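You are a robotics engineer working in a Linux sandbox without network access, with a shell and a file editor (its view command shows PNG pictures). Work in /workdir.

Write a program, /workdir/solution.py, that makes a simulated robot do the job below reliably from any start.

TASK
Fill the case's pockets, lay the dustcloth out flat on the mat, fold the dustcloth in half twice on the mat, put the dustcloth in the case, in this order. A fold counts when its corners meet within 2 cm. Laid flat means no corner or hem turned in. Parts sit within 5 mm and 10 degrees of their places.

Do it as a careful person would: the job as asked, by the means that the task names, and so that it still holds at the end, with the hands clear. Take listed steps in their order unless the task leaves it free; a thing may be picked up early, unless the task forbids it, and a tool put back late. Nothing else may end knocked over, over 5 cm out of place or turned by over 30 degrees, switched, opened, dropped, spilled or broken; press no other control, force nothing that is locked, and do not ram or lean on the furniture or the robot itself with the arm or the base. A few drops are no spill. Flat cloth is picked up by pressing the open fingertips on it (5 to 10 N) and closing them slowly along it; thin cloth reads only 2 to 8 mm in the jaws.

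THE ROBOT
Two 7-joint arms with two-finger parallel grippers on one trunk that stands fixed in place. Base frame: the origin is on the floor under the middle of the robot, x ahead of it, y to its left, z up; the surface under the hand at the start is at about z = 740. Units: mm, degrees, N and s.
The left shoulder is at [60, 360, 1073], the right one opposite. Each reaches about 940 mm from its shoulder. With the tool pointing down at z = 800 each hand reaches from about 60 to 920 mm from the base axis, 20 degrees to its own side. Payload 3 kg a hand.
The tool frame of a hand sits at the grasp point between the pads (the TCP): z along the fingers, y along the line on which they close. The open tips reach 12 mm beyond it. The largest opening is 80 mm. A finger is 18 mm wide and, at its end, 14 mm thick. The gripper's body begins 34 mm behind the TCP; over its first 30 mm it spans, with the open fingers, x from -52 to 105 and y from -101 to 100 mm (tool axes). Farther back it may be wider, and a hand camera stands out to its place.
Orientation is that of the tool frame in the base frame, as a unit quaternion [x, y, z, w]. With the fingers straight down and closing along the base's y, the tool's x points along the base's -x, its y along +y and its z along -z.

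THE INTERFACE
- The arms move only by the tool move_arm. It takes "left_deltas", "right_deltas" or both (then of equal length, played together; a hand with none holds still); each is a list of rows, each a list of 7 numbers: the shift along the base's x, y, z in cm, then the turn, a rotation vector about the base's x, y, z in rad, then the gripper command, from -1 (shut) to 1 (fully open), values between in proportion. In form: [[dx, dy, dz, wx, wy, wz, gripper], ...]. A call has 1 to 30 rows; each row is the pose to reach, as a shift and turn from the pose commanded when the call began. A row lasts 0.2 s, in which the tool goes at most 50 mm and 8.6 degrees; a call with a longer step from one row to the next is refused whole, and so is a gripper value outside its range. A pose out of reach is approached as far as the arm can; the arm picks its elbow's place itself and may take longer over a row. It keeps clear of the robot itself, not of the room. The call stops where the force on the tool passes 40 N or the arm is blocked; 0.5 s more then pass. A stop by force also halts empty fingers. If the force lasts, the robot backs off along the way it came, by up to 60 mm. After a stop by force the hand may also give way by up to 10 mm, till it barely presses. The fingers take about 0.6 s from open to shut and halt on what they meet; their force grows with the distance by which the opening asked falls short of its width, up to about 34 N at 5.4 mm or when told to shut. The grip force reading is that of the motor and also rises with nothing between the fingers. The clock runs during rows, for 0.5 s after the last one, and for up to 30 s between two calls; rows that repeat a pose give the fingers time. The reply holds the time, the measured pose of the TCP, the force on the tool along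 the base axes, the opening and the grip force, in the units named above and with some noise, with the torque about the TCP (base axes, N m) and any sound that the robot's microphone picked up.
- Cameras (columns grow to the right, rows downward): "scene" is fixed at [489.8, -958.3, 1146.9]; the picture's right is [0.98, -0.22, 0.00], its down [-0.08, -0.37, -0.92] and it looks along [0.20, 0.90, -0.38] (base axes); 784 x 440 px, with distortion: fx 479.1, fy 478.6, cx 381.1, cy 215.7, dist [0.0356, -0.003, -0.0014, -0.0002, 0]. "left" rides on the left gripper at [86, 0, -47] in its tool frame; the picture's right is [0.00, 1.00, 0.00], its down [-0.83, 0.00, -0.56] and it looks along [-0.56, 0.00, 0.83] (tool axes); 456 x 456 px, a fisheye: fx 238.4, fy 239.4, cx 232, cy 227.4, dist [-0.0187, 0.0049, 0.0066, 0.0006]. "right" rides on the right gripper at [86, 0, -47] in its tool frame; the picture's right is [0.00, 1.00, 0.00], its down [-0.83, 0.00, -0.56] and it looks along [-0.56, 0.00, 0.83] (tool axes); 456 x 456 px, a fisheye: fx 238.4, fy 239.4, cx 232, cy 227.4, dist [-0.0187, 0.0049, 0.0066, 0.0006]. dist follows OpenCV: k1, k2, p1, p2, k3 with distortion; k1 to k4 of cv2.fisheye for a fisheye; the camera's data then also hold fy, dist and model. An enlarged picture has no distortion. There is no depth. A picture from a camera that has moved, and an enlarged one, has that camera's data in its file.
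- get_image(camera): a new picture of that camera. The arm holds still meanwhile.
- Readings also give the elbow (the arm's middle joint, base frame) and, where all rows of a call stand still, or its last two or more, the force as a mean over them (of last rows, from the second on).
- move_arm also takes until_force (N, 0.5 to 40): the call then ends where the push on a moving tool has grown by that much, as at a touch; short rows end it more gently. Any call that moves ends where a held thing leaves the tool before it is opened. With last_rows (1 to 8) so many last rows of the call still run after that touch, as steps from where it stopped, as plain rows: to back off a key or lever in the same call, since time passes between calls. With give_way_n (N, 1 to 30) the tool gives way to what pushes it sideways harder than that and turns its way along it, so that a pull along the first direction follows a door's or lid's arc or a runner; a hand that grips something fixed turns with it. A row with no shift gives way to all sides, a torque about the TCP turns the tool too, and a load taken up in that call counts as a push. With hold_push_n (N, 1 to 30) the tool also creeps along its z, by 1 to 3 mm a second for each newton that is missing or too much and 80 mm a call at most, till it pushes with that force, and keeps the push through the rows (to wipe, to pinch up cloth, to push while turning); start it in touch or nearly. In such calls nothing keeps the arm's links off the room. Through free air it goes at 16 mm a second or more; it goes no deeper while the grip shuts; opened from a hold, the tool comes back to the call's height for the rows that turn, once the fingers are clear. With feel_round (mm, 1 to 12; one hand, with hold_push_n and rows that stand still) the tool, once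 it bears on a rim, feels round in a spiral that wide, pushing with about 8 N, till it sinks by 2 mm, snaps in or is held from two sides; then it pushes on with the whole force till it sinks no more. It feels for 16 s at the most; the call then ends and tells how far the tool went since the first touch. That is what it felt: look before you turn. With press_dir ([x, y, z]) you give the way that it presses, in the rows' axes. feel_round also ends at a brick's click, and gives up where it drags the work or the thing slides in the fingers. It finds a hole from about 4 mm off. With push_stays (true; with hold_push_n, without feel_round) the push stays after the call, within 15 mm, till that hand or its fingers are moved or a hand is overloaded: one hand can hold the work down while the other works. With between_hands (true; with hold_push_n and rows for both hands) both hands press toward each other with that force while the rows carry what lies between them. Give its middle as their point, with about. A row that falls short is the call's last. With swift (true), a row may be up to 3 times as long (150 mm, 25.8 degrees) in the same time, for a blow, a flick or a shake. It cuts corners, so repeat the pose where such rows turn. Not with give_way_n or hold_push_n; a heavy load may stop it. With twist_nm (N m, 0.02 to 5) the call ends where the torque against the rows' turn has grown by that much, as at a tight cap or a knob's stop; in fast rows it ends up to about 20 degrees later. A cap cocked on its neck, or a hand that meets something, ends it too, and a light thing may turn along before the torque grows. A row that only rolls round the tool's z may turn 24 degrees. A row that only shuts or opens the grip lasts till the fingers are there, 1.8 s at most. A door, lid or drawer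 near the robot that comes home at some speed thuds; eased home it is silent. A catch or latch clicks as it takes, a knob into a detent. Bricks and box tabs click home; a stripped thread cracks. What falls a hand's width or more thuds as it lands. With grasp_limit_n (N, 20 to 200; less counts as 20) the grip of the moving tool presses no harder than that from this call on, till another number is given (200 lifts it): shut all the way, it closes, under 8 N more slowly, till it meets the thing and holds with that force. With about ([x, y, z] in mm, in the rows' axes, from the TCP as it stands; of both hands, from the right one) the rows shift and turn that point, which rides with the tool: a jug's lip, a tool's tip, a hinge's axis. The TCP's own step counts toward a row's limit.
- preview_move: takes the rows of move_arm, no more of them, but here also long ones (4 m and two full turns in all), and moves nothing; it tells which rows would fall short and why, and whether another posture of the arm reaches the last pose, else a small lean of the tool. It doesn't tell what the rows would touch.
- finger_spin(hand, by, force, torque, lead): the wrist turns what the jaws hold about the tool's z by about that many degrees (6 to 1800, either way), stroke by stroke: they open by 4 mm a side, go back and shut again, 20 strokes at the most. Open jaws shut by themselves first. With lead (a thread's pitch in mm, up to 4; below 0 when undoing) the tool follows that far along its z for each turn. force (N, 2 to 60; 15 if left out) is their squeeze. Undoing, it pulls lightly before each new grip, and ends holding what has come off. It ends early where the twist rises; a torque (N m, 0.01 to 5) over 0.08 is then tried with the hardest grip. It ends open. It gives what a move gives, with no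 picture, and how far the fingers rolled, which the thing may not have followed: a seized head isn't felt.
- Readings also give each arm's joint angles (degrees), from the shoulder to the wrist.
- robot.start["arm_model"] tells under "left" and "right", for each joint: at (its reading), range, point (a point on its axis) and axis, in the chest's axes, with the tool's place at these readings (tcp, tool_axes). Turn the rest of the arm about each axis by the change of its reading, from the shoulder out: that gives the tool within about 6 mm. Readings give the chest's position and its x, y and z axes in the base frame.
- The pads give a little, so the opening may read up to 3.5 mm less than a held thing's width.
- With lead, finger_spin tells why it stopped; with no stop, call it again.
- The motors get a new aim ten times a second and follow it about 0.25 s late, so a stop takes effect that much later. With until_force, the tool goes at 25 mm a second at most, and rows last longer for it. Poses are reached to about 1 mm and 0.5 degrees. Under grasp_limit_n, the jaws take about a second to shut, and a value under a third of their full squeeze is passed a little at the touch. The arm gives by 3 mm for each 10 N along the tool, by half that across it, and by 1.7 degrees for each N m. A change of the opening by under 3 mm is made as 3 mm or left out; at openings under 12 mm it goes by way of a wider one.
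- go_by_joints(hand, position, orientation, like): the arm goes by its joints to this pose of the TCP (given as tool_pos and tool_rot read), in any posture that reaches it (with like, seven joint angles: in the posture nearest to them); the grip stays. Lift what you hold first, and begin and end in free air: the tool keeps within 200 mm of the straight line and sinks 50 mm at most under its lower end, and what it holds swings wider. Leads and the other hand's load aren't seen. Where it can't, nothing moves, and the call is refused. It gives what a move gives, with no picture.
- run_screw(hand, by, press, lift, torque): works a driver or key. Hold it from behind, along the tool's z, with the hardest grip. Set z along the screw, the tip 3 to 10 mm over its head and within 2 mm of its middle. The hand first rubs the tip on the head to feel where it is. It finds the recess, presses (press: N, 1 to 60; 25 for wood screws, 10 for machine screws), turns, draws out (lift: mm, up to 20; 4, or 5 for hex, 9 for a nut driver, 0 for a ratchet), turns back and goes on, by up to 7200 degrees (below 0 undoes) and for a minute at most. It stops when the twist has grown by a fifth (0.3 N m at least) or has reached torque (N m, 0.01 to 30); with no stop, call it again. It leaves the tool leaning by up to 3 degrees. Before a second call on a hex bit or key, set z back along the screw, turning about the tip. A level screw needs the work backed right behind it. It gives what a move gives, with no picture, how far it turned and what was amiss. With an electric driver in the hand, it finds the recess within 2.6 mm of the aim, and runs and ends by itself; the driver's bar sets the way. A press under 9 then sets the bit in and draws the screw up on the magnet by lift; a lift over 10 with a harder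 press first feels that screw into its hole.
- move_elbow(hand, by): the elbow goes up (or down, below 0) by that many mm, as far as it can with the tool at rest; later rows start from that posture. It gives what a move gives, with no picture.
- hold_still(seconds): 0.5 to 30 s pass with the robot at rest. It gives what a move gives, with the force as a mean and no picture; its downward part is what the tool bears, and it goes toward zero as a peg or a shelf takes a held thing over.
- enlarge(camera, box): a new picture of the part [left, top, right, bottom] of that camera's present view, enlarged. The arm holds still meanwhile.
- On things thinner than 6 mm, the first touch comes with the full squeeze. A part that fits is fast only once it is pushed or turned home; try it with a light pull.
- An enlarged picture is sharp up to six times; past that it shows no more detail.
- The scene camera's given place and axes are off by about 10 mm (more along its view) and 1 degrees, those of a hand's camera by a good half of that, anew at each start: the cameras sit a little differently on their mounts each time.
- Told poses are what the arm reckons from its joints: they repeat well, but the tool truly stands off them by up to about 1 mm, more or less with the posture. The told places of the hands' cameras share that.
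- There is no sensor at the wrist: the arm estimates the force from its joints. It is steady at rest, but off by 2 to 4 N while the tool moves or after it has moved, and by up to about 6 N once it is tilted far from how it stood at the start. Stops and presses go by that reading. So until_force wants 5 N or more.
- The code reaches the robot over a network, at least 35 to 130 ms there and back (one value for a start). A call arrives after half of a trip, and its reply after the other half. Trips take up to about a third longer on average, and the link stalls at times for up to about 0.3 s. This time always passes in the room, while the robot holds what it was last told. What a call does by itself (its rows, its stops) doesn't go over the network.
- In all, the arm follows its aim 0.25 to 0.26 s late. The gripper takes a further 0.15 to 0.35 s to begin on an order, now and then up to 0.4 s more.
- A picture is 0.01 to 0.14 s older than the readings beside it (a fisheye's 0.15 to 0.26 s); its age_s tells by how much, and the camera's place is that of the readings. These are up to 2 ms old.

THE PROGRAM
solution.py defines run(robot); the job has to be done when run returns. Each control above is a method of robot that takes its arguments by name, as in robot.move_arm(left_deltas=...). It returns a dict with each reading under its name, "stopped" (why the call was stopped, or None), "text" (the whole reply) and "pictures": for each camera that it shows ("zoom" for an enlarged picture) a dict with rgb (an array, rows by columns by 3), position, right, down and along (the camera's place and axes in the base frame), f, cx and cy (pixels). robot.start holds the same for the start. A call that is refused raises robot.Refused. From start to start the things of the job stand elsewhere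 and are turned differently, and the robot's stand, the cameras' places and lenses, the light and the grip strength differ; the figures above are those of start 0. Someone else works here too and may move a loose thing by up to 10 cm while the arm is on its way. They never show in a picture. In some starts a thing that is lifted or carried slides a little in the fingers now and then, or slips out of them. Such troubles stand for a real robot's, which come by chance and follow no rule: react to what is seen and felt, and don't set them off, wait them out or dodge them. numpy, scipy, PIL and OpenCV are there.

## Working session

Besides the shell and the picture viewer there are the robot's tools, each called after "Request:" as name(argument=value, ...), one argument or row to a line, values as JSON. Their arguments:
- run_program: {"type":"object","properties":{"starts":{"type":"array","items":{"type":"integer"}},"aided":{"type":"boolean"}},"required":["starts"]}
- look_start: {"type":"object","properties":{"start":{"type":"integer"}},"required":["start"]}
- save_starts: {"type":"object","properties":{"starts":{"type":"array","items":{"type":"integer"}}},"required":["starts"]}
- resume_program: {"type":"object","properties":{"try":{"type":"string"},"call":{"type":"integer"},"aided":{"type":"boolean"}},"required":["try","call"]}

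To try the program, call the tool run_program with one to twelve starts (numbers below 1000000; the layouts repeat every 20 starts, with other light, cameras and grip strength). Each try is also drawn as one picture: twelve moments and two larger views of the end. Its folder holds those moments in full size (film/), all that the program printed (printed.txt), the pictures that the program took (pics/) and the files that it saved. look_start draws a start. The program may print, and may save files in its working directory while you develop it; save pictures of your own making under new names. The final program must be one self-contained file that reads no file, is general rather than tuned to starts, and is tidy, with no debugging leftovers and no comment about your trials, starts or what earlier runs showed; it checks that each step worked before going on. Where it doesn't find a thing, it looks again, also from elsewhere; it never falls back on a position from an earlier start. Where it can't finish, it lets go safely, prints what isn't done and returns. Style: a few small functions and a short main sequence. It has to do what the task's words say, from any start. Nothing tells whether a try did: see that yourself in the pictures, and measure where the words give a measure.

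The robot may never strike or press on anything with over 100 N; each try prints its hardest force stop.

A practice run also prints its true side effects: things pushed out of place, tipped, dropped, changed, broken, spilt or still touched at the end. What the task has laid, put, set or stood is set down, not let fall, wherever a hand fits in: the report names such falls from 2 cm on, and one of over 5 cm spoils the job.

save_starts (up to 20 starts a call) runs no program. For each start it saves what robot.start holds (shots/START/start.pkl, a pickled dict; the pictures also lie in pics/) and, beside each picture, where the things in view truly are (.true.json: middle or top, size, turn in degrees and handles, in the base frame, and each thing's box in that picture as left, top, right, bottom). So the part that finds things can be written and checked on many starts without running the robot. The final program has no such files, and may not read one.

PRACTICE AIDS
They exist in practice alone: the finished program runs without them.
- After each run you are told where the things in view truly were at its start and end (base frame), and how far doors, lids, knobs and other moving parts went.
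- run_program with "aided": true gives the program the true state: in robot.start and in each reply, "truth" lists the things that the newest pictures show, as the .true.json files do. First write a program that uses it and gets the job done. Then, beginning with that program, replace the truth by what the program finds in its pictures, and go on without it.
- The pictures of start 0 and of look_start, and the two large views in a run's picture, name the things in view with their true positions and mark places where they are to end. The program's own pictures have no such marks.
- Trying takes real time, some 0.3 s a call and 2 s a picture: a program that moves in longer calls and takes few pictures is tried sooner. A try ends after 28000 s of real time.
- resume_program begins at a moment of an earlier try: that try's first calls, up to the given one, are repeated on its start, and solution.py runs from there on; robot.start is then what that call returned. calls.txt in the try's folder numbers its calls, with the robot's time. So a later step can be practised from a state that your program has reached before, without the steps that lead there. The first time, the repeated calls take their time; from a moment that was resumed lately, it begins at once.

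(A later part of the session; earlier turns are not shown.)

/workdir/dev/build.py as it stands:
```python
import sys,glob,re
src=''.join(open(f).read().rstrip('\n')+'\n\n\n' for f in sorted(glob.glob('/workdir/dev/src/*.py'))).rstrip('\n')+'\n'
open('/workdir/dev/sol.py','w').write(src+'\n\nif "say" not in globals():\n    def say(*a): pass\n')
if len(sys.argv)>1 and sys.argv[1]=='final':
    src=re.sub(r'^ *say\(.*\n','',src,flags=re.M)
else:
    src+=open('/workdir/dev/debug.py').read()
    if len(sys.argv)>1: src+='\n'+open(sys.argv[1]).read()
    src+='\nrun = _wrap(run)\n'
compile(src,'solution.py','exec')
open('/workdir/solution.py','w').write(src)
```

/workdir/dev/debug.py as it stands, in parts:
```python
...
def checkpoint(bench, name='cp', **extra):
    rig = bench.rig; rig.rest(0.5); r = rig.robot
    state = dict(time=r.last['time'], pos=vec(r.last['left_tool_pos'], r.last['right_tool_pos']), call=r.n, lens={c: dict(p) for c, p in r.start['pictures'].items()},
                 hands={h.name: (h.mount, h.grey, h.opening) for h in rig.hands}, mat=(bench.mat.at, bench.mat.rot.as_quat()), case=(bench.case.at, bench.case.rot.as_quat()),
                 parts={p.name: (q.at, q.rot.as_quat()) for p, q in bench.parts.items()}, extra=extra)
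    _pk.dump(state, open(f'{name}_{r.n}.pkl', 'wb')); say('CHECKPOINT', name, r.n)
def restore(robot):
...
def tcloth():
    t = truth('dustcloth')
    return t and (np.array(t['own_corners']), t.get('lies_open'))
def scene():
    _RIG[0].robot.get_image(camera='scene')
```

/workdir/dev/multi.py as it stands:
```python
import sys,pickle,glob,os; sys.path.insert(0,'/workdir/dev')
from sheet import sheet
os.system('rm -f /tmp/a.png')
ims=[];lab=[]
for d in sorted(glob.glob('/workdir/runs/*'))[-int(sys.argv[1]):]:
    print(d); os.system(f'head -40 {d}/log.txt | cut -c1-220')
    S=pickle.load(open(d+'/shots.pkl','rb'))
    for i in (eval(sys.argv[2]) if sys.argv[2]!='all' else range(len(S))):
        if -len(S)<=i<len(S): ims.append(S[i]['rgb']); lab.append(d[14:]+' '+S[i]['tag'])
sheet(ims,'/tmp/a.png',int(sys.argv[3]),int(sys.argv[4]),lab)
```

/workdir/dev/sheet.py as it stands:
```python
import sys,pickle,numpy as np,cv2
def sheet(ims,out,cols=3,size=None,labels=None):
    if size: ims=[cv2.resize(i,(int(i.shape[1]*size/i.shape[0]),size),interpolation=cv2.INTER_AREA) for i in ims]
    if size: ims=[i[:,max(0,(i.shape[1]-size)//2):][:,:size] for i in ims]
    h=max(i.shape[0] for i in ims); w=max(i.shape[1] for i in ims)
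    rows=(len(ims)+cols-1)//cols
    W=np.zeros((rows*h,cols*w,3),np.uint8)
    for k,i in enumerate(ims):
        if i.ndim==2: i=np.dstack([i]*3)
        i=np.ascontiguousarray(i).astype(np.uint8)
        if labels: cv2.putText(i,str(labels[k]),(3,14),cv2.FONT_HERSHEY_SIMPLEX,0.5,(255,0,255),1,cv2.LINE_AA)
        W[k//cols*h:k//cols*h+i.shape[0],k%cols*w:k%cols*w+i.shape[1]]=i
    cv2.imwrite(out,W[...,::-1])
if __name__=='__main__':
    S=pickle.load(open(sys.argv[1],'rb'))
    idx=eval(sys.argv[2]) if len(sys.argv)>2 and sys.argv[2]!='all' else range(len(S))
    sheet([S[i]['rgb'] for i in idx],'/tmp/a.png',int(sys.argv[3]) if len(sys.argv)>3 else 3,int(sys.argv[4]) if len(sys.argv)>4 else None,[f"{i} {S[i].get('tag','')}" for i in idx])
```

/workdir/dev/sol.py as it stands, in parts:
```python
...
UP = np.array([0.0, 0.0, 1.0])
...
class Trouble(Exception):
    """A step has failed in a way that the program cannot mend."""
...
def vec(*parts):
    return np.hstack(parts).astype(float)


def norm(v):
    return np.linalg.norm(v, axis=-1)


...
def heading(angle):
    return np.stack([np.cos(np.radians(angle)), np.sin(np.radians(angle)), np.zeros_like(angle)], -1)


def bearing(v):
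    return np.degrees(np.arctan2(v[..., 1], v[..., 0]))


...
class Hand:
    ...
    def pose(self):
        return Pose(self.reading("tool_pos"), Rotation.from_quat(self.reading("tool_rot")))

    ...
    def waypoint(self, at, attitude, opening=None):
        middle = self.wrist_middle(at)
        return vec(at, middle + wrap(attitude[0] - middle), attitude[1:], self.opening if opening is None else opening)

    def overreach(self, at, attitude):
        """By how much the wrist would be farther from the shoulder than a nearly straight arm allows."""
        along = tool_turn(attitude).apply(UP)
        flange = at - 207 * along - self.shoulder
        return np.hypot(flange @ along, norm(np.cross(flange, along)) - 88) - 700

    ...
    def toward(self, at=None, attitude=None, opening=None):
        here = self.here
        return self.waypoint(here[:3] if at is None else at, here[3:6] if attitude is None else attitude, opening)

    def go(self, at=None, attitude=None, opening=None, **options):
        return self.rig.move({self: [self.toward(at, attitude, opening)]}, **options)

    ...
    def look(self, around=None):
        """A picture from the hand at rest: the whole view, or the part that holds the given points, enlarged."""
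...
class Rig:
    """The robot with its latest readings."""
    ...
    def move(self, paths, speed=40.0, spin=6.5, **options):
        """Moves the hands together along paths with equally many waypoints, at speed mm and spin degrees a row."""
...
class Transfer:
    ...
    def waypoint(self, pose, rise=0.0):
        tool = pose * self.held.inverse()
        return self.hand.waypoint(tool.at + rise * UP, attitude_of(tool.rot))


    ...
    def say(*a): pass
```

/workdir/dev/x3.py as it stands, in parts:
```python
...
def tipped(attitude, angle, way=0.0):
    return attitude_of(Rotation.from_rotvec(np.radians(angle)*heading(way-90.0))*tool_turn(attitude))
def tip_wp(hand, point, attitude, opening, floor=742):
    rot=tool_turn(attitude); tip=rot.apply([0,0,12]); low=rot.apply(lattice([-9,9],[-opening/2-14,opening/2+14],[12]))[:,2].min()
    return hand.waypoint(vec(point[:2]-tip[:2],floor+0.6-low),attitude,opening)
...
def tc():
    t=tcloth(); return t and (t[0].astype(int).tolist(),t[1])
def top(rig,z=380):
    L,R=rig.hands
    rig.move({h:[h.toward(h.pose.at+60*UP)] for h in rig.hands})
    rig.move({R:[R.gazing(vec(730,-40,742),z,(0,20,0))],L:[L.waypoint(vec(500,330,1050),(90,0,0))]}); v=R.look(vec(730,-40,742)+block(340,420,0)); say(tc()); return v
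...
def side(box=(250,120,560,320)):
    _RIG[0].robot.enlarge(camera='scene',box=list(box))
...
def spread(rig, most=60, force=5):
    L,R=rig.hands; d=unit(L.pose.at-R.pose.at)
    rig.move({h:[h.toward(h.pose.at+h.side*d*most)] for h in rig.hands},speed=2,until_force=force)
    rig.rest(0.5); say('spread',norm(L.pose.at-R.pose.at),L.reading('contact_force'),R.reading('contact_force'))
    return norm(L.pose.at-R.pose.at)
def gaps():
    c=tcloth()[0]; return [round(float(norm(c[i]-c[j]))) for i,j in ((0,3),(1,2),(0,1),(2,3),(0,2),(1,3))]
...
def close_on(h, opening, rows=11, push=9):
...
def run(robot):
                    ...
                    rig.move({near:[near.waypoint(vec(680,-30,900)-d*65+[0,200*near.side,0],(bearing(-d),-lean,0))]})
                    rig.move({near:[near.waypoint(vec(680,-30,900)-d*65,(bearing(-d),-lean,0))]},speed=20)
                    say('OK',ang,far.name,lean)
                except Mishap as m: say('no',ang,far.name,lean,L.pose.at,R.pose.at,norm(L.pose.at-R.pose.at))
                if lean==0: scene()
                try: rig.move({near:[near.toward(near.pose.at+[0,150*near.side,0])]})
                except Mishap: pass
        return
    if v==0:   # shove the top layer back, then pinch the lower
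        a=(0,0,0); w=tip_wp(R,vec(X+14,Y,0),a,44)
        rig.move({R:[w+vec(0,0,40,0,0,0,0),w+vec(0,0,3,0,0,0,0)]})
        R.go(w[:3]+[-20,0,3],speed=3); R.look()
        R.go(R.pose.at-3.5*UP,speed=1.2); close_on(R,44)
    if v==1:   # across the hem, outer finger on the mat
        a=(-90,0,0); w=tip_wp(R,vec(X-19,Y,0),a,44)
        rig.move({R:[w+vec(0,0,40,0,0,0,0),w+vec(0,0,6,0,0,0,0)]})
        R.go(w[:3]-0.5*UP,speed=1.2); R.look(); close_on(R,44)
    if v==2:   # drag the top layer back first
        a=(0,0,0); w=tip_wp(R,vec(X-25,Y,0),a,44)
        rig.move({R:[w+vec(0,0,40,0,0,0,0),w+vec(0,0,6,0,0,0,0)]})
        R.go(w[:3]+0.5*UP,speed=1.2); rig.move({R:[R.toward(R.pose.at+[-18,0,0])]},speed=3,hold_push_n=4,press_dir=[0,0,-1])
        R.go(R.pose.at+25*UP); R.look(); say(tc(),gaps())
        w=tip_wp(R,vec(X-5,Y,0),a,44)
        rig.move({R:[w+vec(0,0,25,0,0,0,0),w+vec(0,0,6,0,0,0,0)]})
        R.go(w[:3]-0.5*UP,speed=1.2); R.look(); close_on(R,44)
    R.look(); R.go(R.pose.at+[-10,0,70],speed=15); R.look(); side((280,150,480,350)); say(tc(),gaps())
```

Request:
resume_program(
  try="037_start4",
  call=506,
  aided=true,
)

```text
start 4: the program ran to its end; ended at 904 s after 14 calls; force stops 0; side effects: dust cloth is still touched; picture: runs/045_start4/film.png
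truly, at the start (base frame, mm): grease pot middle [625.0, 47.0, 763.0], turned 94.0 degrees; thread lock bottle middle [718.0, 119.0, 782.0], turned 86.0 degrees; tape roll middle [808.0, -160.0, 754.0], turned -58.0 degrees; wax stick middle [802.0, 55.0, 773.0], turned -166.0 degrees; bit box middle [664.0, -173.0, 756.0], turned 96.0 degrees; short screwdriver middle [761.0, -34.0, 756.0], turned -142.0 degrees; dustcloth middle [804.0, 258.0, 764.0], its own corners [[733.0, 298.0, 741.0], [778.0, 188.0, 740.0], [819.0, 167.0, 741.0], [877.0, 369.0, 743.0]], 24% lying open; mat top [745.0, -50.0, 742.0], turned -90.0 degrees; case top [676.0, -410.0, 744.0], turned -90.0 degrees
truly, at the end (base frame, mm): grease pot middle [888.0, -325.0, 793.0], turned 45.0 degrees; thread lock bottle middle [894.0, -399.0, 812.0], turned 52.0 degrees; tape roll middle [814.0, -332.0, 784.0], turned -87.0 degrees; wax stick middle [814.0, -404.0, 803.0], turned 169.0 degrees; bit box middle [812.0, -482.0, 786.0], turned 90.0 degrees; short screwdriver middle [891.0, -480.0, 794.0], turned 135.0 degrees; dustcloth middle [701.0, -31.0, 757.0], its own corners [[759.0, 147.0, 743.0], [762.0, -206.0, 743.0], [797.0, -139.0, 749.0], [784.0, 90.0, 744.0]], 47% lying open; mat top [745.0, -50.0, 742.0], turned -90.0 degrees; case top [676.0, -410.0, 744.0], turned -90.0 degrees; leaflet middle [1067.0, -87.0, 873.0], turned -91.0 degrees; blue kit case middle [750.0, -410.0, 763.0], turned -90.0 degrees
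```

Request:
resume_program(
  try="037_start4",
  call=506,
  aided=true,
)

```text
start 4: the program ran to its end; ended at 899 s after 13 calls; force stops 0; side effects: dust cloth is still touched; picture: runs/046_start4/film.png
truly, at the start (base frame, mm): grease pot middle [625.0, 47.0, 763.0], turned 94.0 degrees; thread lock bottle middle [718.0, 119.0, 782.0], turned 86.0 degrees; tape roll middle [808.0, -160.0, 754.0], turned -58.0 degrees; wax stick middle [802.0, 55.0, 773.0], turned -166.0 degrees; bit box middle [664.0, -173.0, 756.0], turned 96.0 degrees; short screwdriver middle [761.0, -34.0, 756.0], turned -142.0 degrees; dustcloth middle [804.0, 258.0, 764.0], its own corners [[733.0, 298.0, 741.0], [778.0, 188.0, 740.0], [819.0, 167.0, 741.0], [877.0, 369.0, 743.0]], 24% lying open; mat top [745.0, -50.0, 742.0], turned -90.0 degrees; case top [676.0, -410.0, 744.0], turned -90.0 degrees
truly, at the end (base frame, mm): grease pot middle [888.0, -325.0, 793.0], turned 45.0 degrees; thread lock bottle middle [894.0, -399.0, 812.0], turned 52.0 degrees; tape roll middle [814.0, -332.0, 784.0], turned -87.0 degrees; wax stick middle [814.0, -404.0, 803.0], turned 169.0 degrees; bit box middle [812.0, -482.0, 786.0], turned 90.0 degrees; short screwdriver middle [891.0, -480.0, 794.0], turned 135.0 degrees; dustcloth middle [708.0, -33.0, 760.0], its own corners [[759.0, 147.0, 743.0], [762.0, -206.0, 743.0], [800.0, -152.0, 743.0], [780.0, 105.0, 743.0]], 45% lying open; mat top [745.0, -50.0, 742.0], turned -90.0 degrees; case top [676.0, -410.0, 744.0], turned -90.0 degrees; leaflet middle [1067.0, -87.0, 873.0], turned -91.0 degrees; blue kit case middle [750.0, -410.0, 763.0], turned -90.0 degrees
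```

Request:
resume_program(
  try="037_start4",
  call=506,
  aided=true,
)

```text
start 4: the program ran to its end; ended at 902 s after 19 calls; force stops 0; side effects: dust cloth is still touched; picture: runs/047_start4/film.png
truly, at the start (base frame, mm): grease pot middle [625.0, 47.0, 763.0], turned 94.0 degrees; thread lock bottle middle [718.0, 119.0, 782.0], turned 86.0 degrees; tape roll middle [808.0, -160.0, 754.0], turned -58.0 degrees; wax stick middle [802.0, 55.0, 773.0], turned -166.0 degrees; bit box middle [664.0, -173.0, 756.0], turned 96.0 degrees; short screwdriver middle [761.0, -34.0, 756.0], turned -142.0 degrees; dustcloth middle [804.0, 258.0, 764.0], its own corners [[733.0, 298.0, 741.0], [778.0, 188.0, 740.0], [819.0, 167.0, 741.0], [877.0, 369.0, 743.0]], 24% lying open; mat top [745.0, -50.0, 742.0], turned -90.0 degrees; case top [676.0, -410.0, 744.0], turned -90.0 degrees
truly, at the end (base frame, mm): grease pot middle [888.0, -325.0, 793.0], turned 45.0 degrees; thread lock bottle middle [894.0, -399.0, 812.0], turned 52.0 degrees; tape roll middle [814.0, -332.0, 784.0], turned -87.0 degrees; wax stick middle [814.0, -404.0, 803.0], turned 169.0 degrees; bit box middle [812.0, -482.0, 786.0], turned 90.0 degrees; short screwdriver middle [891.0, -480.0, 794.0], turned 135.0 degrees; dustcloth middle [695.0, -31.0, 755.0], its own corners [[759.0, 147.0, 743.0], [762.0, -206.0, 743.0], [785.0, -142.0, 749.0], [775.0, 90.0, 747.0]], 48% lying open; mat top [745.0, -50.0, 742.0], turned -90.0 degrees; case top [676.0, -410.0, 744.0], turned -90.0 degrees; leaflet middle [1067.0, -87.0, 873.0], turned -91.0 degrees; blue kit case middle [750.0, -410.0, 763.0], turned -90.0 degrees
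```

```bash
cd /workdir; python3 dev/multi.py 3 "[-4,-3,-2,-1]" 4 440
```

```text
restored /workdir/runs/037_start4/cpx_506.pkl 0.5099019513593304
[506 t877.9] variant 0
[514 t899.6] closed right z 756.2 dt 10.3 WIDTH 2.0 2.0
[520 t903.4] ([[759, 147, 743], [762, -206, 743], [797, -139, 749], [784, 90, 744]], 0.47) [62, 76, 353, 229, 289, 297]
real 49 cpu 1
restored /workdir/runs/037_start4/cpx_506.pkl 0.5099019513593304
[506 t877.9] variant 1
[513 t894.9] closed right z 756.1 dt 6.6 WIDTH 2.0 2.0
[519 t898.9] ([[759, 147, 743], [762, -206, 743], [800, -152, 743], [780, 105, 743]], 0.45) [47, 66, 353, 258, 302, 312]
real 40 cpu 1
restored /workdir/runs/037_start4/cpx_506.pkl 0.5099019513593304
[506 t877.9] variant 2
[513 t888.8] ([[759, 147, 743], [762, -206, 743], [758, -203, 749], [756, 136, 749]], 0.51) [13, 8, 353, 339, 350, 342]
[519 t898.3] closed right z 756.4 dt 5.2 WIDTH 1.7 1.7
[525 t902.3] ([[759, 147, 743], [762, -206, 743], [785, -142, 749], [775, 90, 747]], 0.48) [59, 68, 353, 232, 290, 296]
real 38 cpu 1
/workdir/runs/045_start4
/workdir/runs/046_start4
/workdir/runs/047_start4
```

View /tmp/a.png

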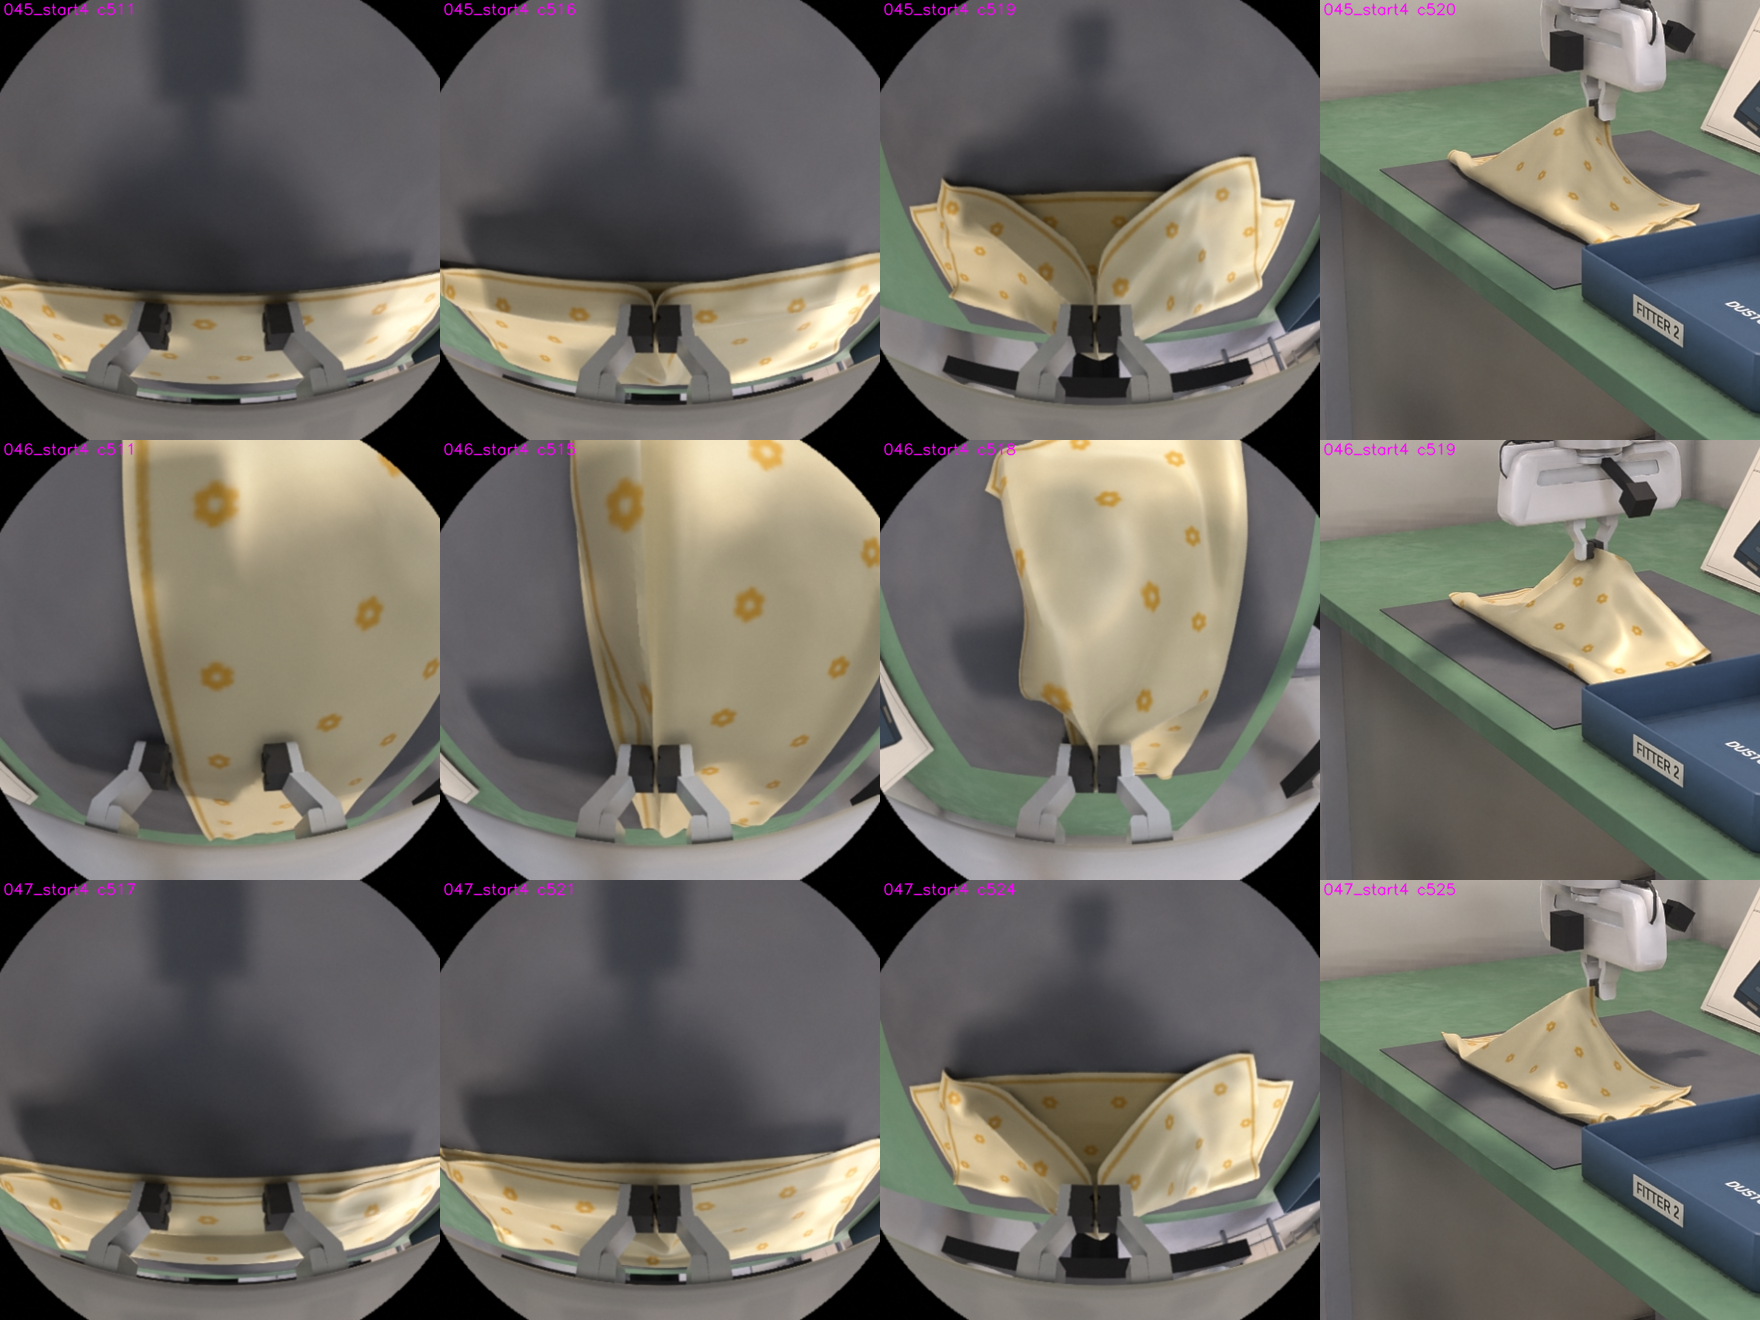

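```bash
cd /workdir; python3 - <<'E'
s=open('dev/x3.py').read()
i=s.index("    if v==0:   # shove")
s=s[:i]+'''    a=(0,0,0); w=tip_wp(R,vec(X-25,Y,0),a,44)
    rig.move({R:[w+vec(0,0,40,0,0,0,0),w+vec(0,0,6,0,0,0,0)]})
    R.go(w[:3]+0.5*UP,speed=1.2); rig.move({R:[R.toward(R.pose.at+[-21,0,0])]},speed=3,hold_push_n=4,press_dir=[0,0,-1])
    R.go(R.pose.at+25*UP); say(tc(),gaps())
    a,x=[((0,-20,0),X-14),((0,0,0),X+2),((0,-12,0),X-12)][v]
    w=tip_wp(R,vec(x,Y,0),a,44)
    rig.move({R:[w+vec(0,0,25,0,0,0,0),w+vec(0,0,6,0,0,0,0)]})
    R.go(w[:3]-0.5*UP,speed=1.2); R.look(); close_on(R,44)
    R.look(); R.go(R.pose.at+[-10,0,70],speed=15); R.look(); side((280,150,480,350)); say(tc(),gaps())
'''
open('dev/x3.py','w').write(s)
E
python3 dev/build.py dev/x3.py; rm -rf /tmp/var; mkdir /tmp/var
```

```text
(no output)
```

Request:
resume_program(
  try="037_start4",
  call=506,
  aided=true,
)

```text
start 4: the program ran to its end; ended at 909 s after 18 calls; force stops 0; side effects: dust cloth is still touched; picture: runs/048_start4/film.png
truly, at the start (base frame, mm): grease pot middle [625.0, 47.0, 763.0], turned 94.0 degrees; thread lock bottle middle [718.0, 119.0, 782.0], turned 86.0 degrees; tape roll middle [808.0, -160.0, 754.0], turned -58.0 degrees; wax stick middle [802.0, 55.0, 773.0], turned -166.0 degrees; bit box middle [664.0, -173.0, 756.0], turned 96.0 degrees; short screwdriver middle [761.0, -34.0, 756.0], turned -142.0 degrees; dustcloth middle [804.0, 258.0, 764.0], its own corners [[733.0, 298.0, 741.0], [778.0, 188.0, 740.0], [819.0, 167.0, 741.0], [877.0, 369.0, 743.0]], 24% lying open; mat top [745.0, -50.0, 742.0], turned -90.0 degrees; case top [676.0, -410.0, 744.0], turned -90.0 degrees
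truly, at the end (base frame, mm): grease pot middle [888.0, -325.0, 793.0], turned 45.0 degrees; thread lock bottle middle [894.0, -399.0, 812.0], turned 52.0 degrees; tape roll middle [814.0, -332.0, 784.0], turned -87.0 degrees; wax stick middle [814.0, -404.0, 803.0], turned 169.0 degrees; bit box middle [812.0, -482.0, 786.0], turned 90.0 degrees; short screwdriver middle [891.0, -480.0, 794.0], turned 135.0 degrees; dustcloth middle [692.0, -36.0, 759.0], its own corners [[759.0, 147.0, 743.0], [762.0, -206.0, 743.0], [773.0, -135.0, 746.0], [772.0, 68.0, 743.0]], 46% lying open; mat top [745.0, -50.0, 742.0], turned -90.0 degrees; case top [676.0, -410.0, 744.0], turned -90.0 degrees; leaflet middle [1067.0, -87.0, 873.0], turned -91.0 degrees; blue kit case middle [750.0, -410.0, 763.0], turned -90.0 degrees
```

Request:
resume_program(
  try="037_start4",
  call=506,
  aided=true,
)

```text
start 4: the program ran to its end; ended at 907 s after 17 calls; force stops 0; side effects: dust cloth is still touched; picture: runs/049_start4/film.png
truly, at the start (base frame, mm): grease pot middle [625.0, 47.0, 763.0], turned 94.0 degrees; thread lock bottle middle [718.0, 119.0, 782.0], turned 86.0 degrees; tape roll middle [808.0, -160.0, 754.0], turned -58.0 degrees; wax stick middle [802.0, 55.0, 773.0], turned -166.0 degrees; bit box middle [664.0, -173.0, 756.0], turned 96.0 degrees; short screwdriver middle [761.0, -34.0, 756.0], turned -142.0 degrees; dustcloth middle [804.0, 258.0, 764.0], its own corners [[733.0, 298.0, 741.0], [778.0, 188.0, 740.0], [819.0, 167.0, 741.0], [877.0, 369.0, 743.0]], 24% lying open; mat top [745.0, -50.0, 742.0], turned -90.0 degrees; case top [676.0, -410.0, 744.0], turned -90.0 degrees
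truly, at the end (base frame, mm): grease pot middle [888.0, -325.0, 793.0], turned 45.0 degrees; thread lock bottle middle [894.0, -399.0, 812.0], turned 52.0 degrees; tape roll middle [814.0, -332.0, 784.0], turned -87.0 degrees; wax stick middle [814.0, -404.0, 803.0], turned 169.0 degrees; bit box middle [812.0, -482.0, 786.0], turned 90.0 degrees; short screwdriver middle [891.0, -480.0, 794.0], turned 135.0 degrees; dustcloth middle [701.0, -32.0, 765.0], its own corners [[782.0, 104.0, 743.0], [782.0, -163.0, 743.0], [780.0, -165.0, 744.0], [774.0, 99.0, 751.0]], 40% lying open; mat top [745.0, -50.0, 742.0], turned -90.0 degrees; case top [676.0, -410.0, 744.0], turned -90.0 degrees; leaflet middle [1067.0, -87.0, 873.0], turned -91.0 degrees; blue kit case middle [750.0, -410.0, 763.0], turned -90.0 degrees
```

```bash
cd /workdir; python3 dev/multi.py 2 "[-4,-3,-2,-1]" 4 440; mkdir /tmp/var/2
```

```text
restored /workdir/runs/037_start4/cpx_506.pkl 0.5099019513593304
[506 t877.9] variant 0
[511 t888.0] ([[759, 147, 743], [762, -206, 743], [758, -203, 749], [754, 134, 749]], 0.51) [15, 8, 353, 337, 350, 340]
[518 t905.1] closed right z 758.4 dt 5.3 WIDTH 2.0 2.0
[524 t909.0] ([[759, 147, 743], [762, -206, 743], [773, -135, 746], [772, 68, 743]], 0.46) [80, 72, 353, 203, 282, 274]
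real 47 cpu 1
restored /workdir/runs/037_start4/cpx_506.pkl 0.5099019513593304
[506 t877.9] variant 1
[511 t888.0] ([[759, 147, 743], [762, -206, 743], [758, -203, 749], [756, 135, 748]], 0.51) [13, 8, 353, 338, 350, 341]
[517 t902.7] closed right z 755.8 dt 10.7 WIDTH 2.0 2.0
[523 t906.5] ([[782, 104, 743], [782, -163, 743], [780, -165, 744], [774, 99, 751]], 0.4) [12, 3, 267, 264, 269, 262]
real 50 cpu 1
/workdir/runs/048_start4
/workdir/runs/049_start4
```

View /tmp/a.png

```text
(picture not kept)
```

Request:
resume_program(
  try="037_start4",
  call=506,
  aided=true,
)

```text
start 4: the program ran to its end; ended at 1053 s after 78 calls; force stops 0; side effects: none; picture: runs/050_start4/film.png
truly, at the start (base frame, mm): grease pot middle [625.0, 47.0, 763.0], turned 94.0 degrees; thread lock bottle middle [718.0, 119.0, 782.0], turned 86.0 degrees; tape roll middle [808.0, -160.0, 754.0], turned -58.0 degrees; wax stick middle [802.0, 55.0, 773.0], turned -166.0 degrees; bit box middle [664.0, -173.0, 756.0], turned 96.0 degrees; short screwdriver middle [761.0, -34.0, 756.0], turned -142.0 degrees; dustcloth middle [804.0, 258.0, 764.0], its own corners [[733.0, 298.0, 741.0], [778.0, 188.0, 740.0], [819.0, 167.0, 741.0], [877.0, 369.0, 743.0]], 24% lying open; mat top [745.0, -50.0, 742.0], turned -90.0 degrees; case top [676.0, -410.0, 744.0], turned -90.0 degrees
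truly, at the end (base frame, mm): grease pot middle [888.0, -325.0, 793.0], turned 45.0 degrees; thread lock bottle middle [894.0, -399.0, 812.0], turned 52.0 degrees; tape roll middle [814.0, -332.0, 784.0], turned -87.0 degrees; wax stick middle [814.0, -404.0, 803.0], turned 169.0 degrees; bit box middle [812.0, -482.0, 786.0], turned 90.0 degrees; short screwdriver middle [891.0, -480.0, 794.0], turned 135.0 degrees; dustcloth middle [693.0, -33.0, 743.0], its own corners [[759.0, 147.0, 743.0], [762.0, -206.0, 743.0], [759.0, -207.0, 750.0], [756.0, 143.0, 751.0]], 51% lying open; mat top [745.0, -50.0, 742.0], turned -90.0 degrees; case top [676.0, -410.0, 744.0], turned -90.0 degrees; blue kit case middle [750.0, -410.0, 763.0], turned -90.0 degrees; leaflet middle [1067.0, -87.0, 873.0], turned -91.0 degrees
```

```bash
cd /workdir; python3 dev/multi.py 1 all 3 600
```

```text
restored /workdir/runs/037_start4/cpx_506.pkl 0.5099019513593304
[506 t877.9] variant 3
   [text] 511 ['left hand (row 5: the arm would meet the other arm; short by 10.0 mm and 0.0 degrees)']
[511 t894.2] no 0 right 0 [614.5  80.  899.8] [744.5 -31.2 899.8] 171.1
   [text] 517 ['left hand row 10: the arm would meet the other arm; short by 17.0 mm and 0.0 degrees)']
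[517 t910.5] no 0 right 15 [614.9   4.9 900.5] [727.5 -37.9 900. ] 120.5
   [text] 522 ['right hand(row 5: the arm would meet the other arm; short by 17.0 mm and 0.0 degrees)']
[522 t924.8] no 0 left 0 [744.8 -29.9 899.8] [ 615.  -146.3  900.1] 174.3
   [text] 528 ['right hand(row 9: the arm would meet the other arm; short by 11.0 mm and 0.0 degrees)']
[528 t939.2] no 0 left 15 [706.6  -7.6 899.7] [615.3 -76.7 899.3] 114.5
   [text] 533 ['left hand (row 8: the arm would meet the other arm; short by 14.0 mm and 0.0 degrees)']
[533 t951.4] no 30 right 0 [624.2  56.7 900.2] [735.9 -62.7 899.9] 163.5
[539 t964.1] OK 30 right 15
   [text] 544 ['right hand (row 8: the arm would meet the other arm; short by 3.0 mm and 0.0 degrees)']
[544 t976.4] no 30 left 0 [736.1   2.7 899.8] [ 623.8 -119.8  900.5] 166.2
[550 t989.1] OK 30 left 15
[555 t1001.9] OK 60 right 0
[561 t1011.8] OK 60 right 15
[566 t1021.7] OK 60 left 0
[572 t1032.0] OK 60 left 15
[577 t1042.6] OK 90 right 0
[583 t1051.5] OK 90 right 15
real 84 cpu 2
/workdir/runs/050_start4
```

```bash
cd /workdir
python3 - <<'E'
import pickle
for r in ('048','049'):
  s=pickle.load(open(f'/workdir/runs/{r}_start4/shots.pkl','rb'))
  for i,p in enumerate(s): print(i,p['tag'],p['cam'],p['read']['right_tool_pos'],p['read']['right_contact_force'],p['read']['time'])
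E
sed -n 505,530p runs/048_start4/calls.txt | cut -c1-200; ls runs/048_start4/film
```

```text
0 c516  right [709.2, -51.0, 758.2] [0.2, -1.3, 13.8] 899.8
1 c520  right [708.2, -51.0, 767.9] [0.5, -1.1, -0.7] 906.2
2 c523  right [698.0, -51.4, 838.2] [1.2, 0.0, -0.2] 909.0
3 c524  scene [698.0, -51.4, 838.2] [1.2, 0.0, -0.2] 909.0
0 c515  right [763.0, -29.8, 756.0] [-0.9, -0.7, 4.5] 892.0
1 c519  right [762.5, -29.7, 764.5] [1.9, -1.9, -0.6] 903.8
2 c522  right [752.3, -29.8, 834.3] [1.9, -1.5, 0.3] 906.5
3 c523  scene [752.3, -29.8, 834.3] [1.9, -1.5, 0.3] 906.5
505 876.8 s enlarge
506 877.9 s hold_still
507 881.4 s move_arm
508 883.6 s move_arm
509 885.1 s move_arm
510 887.1 s move_arm
511 888.0 s move_arm
512 889.8 s move_arm
513 894.3 s move_arm
514 898.7 s move_arm
515 899.8 s hold_still
516 899.9 s get_image
517 903.8 s move_arm
518 905.1 s move_arm
519 906.2 s hold_still
520 906.3 s get_image
521 908.0 s move_arm
522 909.0 s hold_still
523 909.2 s get_image
524 909.2 s enlarge
00_877s.png
01_877s.png
02_877s.png
03_877s.png
04_877s.png
05_877s.png
06_909s.png
07_909s.png
08_909s.png
09_909s.png
10_909s.png
11_909s.png
```

View /workdir/runs/048_start4/film.png

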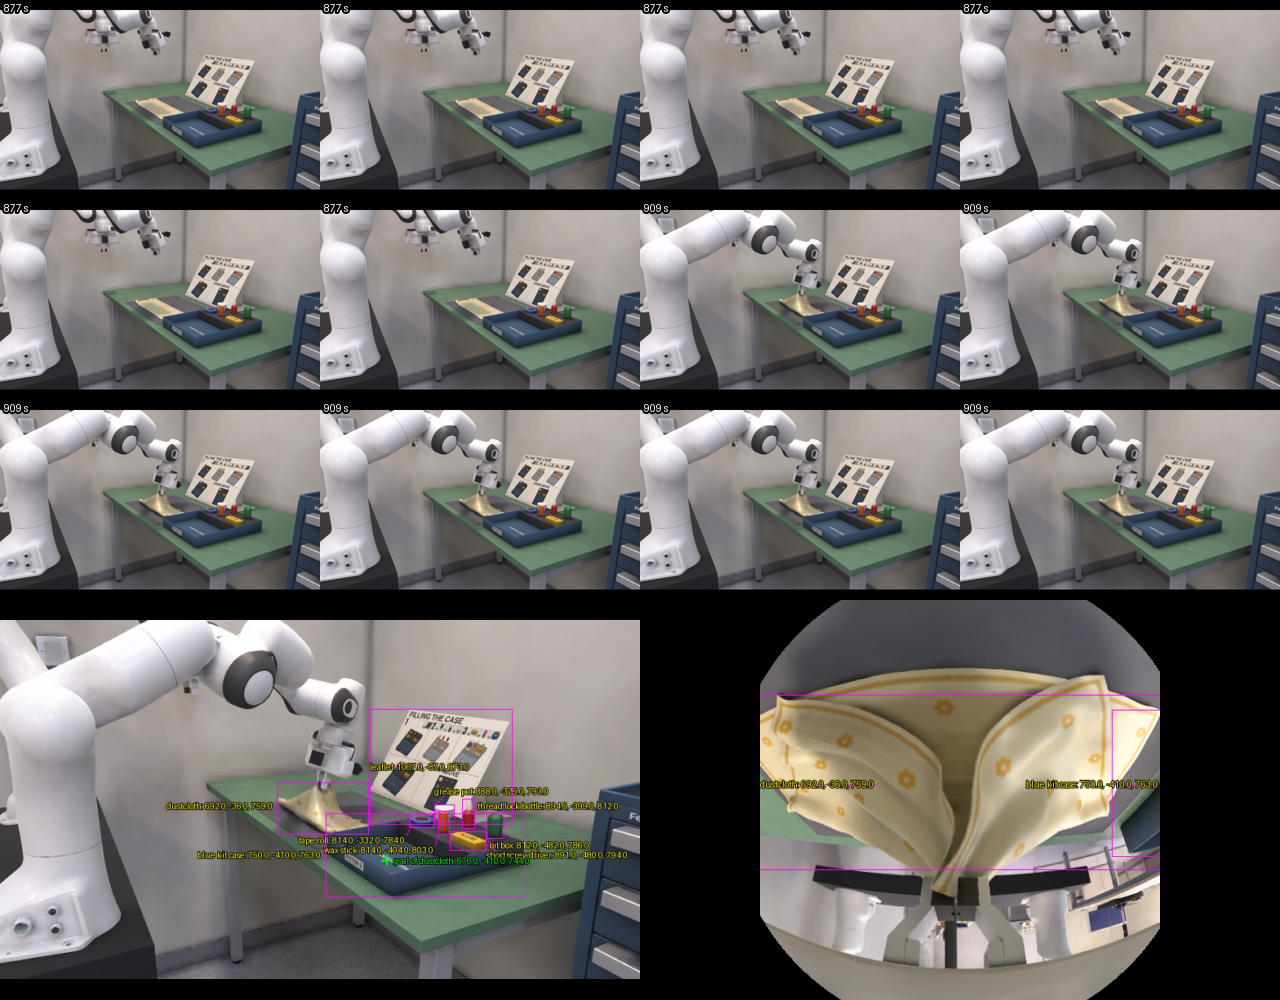

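```bash
cd /workdir
cat >> dev/xp.py <<'E'
def pin(h, p, a, tries=((44,9),(52,10),(60,10)), pic=False):
    for op,push in tries:
        w=tip_wp(h,vec(p[:2],0),a,op)
        assert h.overreach(w[:3],w[3:6])<6, h.overreach(w[:3],w[3:6])
        h.rig.move({h:[vec(w[:2],max(h.pose.at[2],w[2]+25),w[3:]),w+vec(0,0,7,0,0,0,0)]})
        h.go(w[:3]-0.5*UP,speed=1.5)
        if pic: h.look()
        if close_on(h,op,op//4,push): return True
    raise Trouble('no pinch')
E
cat dev/xp.py > dev/x3.py; cat >> dev/x3.py <<'E'
def run(robot):
    bench=restore(robot); rig=bench.rig; L,R=rig.hands
    c=tcloth()[0]; say(c); o=np.argsort(c[:,0]); N=c[o[:2]].mean(0); F=c[o[2:]].mean(0); yaw=bearing(F-N); u=heading(yaw)
    rig.move({h:[h.toward(h.pose.at+50*UP)] for h in rig.hands})
    rig.move({L:[L.waypoint(vec(560,150,900),(180,0,0),44)],R:[R.waypoint(vec(800,-150,900),(0,20,0),44)]})
    aR=(yaw,22,0); aL=(yaw+180,-8,0)
    rig.move({R:[R.waypoint(vec(F[:2],810)-8*u,aR)]}); rig.move({L:[L.waypoint(vec(N[:2],810)+10*u,aL)]})
    pin(R,F-8*u,aR); pin(L,N+10*u,aL); scene()
    d=norm((R.pose.at-L.pose.at)[:2]); x0=585
    def both(y,z,tip,sp=d,x=x0): return {L:L.waypoint(vec(x,y,z),tipped((180,-8,0),tip,-90)),R:R.waypoint(vec(x+sp,y,z),tipped((0,22,0),tip,-90))}
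    def path(*pts):
        ws=[both(*p) for p in pts]; return {h:[w[h] for w in ws] for h in rig.hands}
    y0=N[1]
    rig.move(path((y0,950,0)),speed=20); rig.move(path((-190,950,0)),speed=15)
    d=spread(rig,15); x0=L.pose.at[0]; side((250,100,500,350)); say(tc(),gaps())
    rig.move(path((-190,935,0,d,x0),(-175,908,0,d,x0),(-70,790,15,d,x0),(-20,768,24,d,x0)),speed=12); side((250,100,500,350))
    rig.move({h:[h.toward(opening=20)]*2+[h.toward(h.pose.at+[0,25,15],opening=20),h.toward(h.pose.at+[0,25,80],opening=20)] for h in rig.hands},speed=10)
    rig.move({L:[L.toward(L.pose.at+[0,200,0])]})
    top(rig); say(gaps()); checkpoint(bench,'cpx')
E
python3 dev/build.py dev/x3.py
```

```text
(no output)
```

Request:
resume_program(
  try="036_start4",
  call=471,
  aided=true,
)

```text
start 4: the program crashed; ended at 815 s after 4 calls; force stops 0; side effects: none; picture: runs/051_start4/film.png
truly, at the start (base frame, mm): grease pot middle [625.0, 47.0, 763.0], turned 94.0 degrees; thread lock bottle middle [718.0, 119.0, 782.0], turned 86.0 degrees; tape roll middle [808.0, -160.0, 754.0], turned -58.0 degrees; wax stick middle [802.0, 55.0, 773.0], turned -166.0 degrees; bit box middle [664.0, -173.0, 756.0], turned 96.0 degrees; short screwdriver middle [761.0, -34.0, 756.0], turned -142.0 degrees; dustcloth middle [804.0, 258.0, 764.0], its own corners [[733.0, 298.0, 741.0], [778.0, 188.0, 740.0], [819.0, 167.0, 741.0], [877.0, 369.0, 743.0]], 24% lying open; mat top [745.0, -50.0, 742.0], turned -90.0 degrees; case top [676.0, -410.0, 744.0], turned -90.0 degrees
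truly, at the end (base frame, mm): grease pot middle [888.0, -325.0, 793.0], turned 45.0 degrees; thread lock bottle middle [894.0, -399.0, 812.0], turned 52.0 degrees; tape roll middle [814.0, -332.0, 784.0], turned -87.0 degrees; wax stick middle [814.0, -404.0, 803.0], turned 169.0 degrees; bit box middle [812.0, -482.0, 786.0], turned 90.0 degrees; short screwdriver middle [891.0, -480.0, 794.0], turned 135.0 degrees; dustcloth middle [724.0, -43.0, 743.0], its own corners [[568.0, 128.0, 745.0], [585.0, -222.0, 746.0], [877.0, -210.0, 748.0], [861.0, 140.0, 749.0]], 100% lying open; mat top [745.0, -50.0, 742.0], turned -90.0 degrees; case top [676.0, -410.0, 744.0], turned -90.0 degrees; leaflet middle [1067.0, -87.0, 873.0], turned -91.0 degrees; blue kit case middle [750.0, -410.0, 763.0], turned -90.0 degrees
Traceback (most recent call last):
  File "solution.py", line 925, in run
    try: fn(rec)
         ~~^^^^^
  File "solution.py", line 1085, in run
    rig.move({R:[R.waypoint(vec(F[:2],810)-8*u,aR)]}); rig.move({L:[L.waypoint(vec(N[:2],810)+10*u,aL)]})
                                                       ~~~~~~~~^^^^^^^^^^^^^^^^^^^^^^^^^^^^^^^^^^^^^^^^^^
  File "solution.py", line 347, in move
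    raise Mishap("a pose was out of reach")
<run_path>.Mishap: a pose was out of reach
```

```bash
cd /workdir; python3 dev/multi.py 1 all 2 700
```

```text
restored /workdir/runs/036_start4/cpx_471.pkl 0.4358898943540915
[471 t806.9] [[ 568.  128.  745.]
 [ 585. -222.  746.]
 [ 877. -210.  748.]
 [ 861.  140.  749.]]
   [text] 475 ['left hand (row 5: the arm would meet the other arm; short by 20.0 mm and 1.0 degrees)']
real 5 cpu 1
/workdir/runs/051_start4Traceback (most recent call last):
  File "/workdir/dev/multi.py", line 10, in <module>
    sheet(ims,'/tmp/a.png',int(sys.argv[3]),int(sys.argv[4]),lab)
    ~~~~~^^^^^^^^^^^^^^^^^^^^^^^^^^^^^^^^^^^^^^^^^^^^^^^^^^^^^^^^
  File "/workdir/dev/sheet.py", line 5, in sheet
    h=max(i.shape[0] for i in ims); w=max(i.shape[1] for i in ims)
ValueError: max() iterable argument is empty
```

View /tmp/a.png

```text
The path /tmp/a.png does not exist. Please provide a valid path.
```

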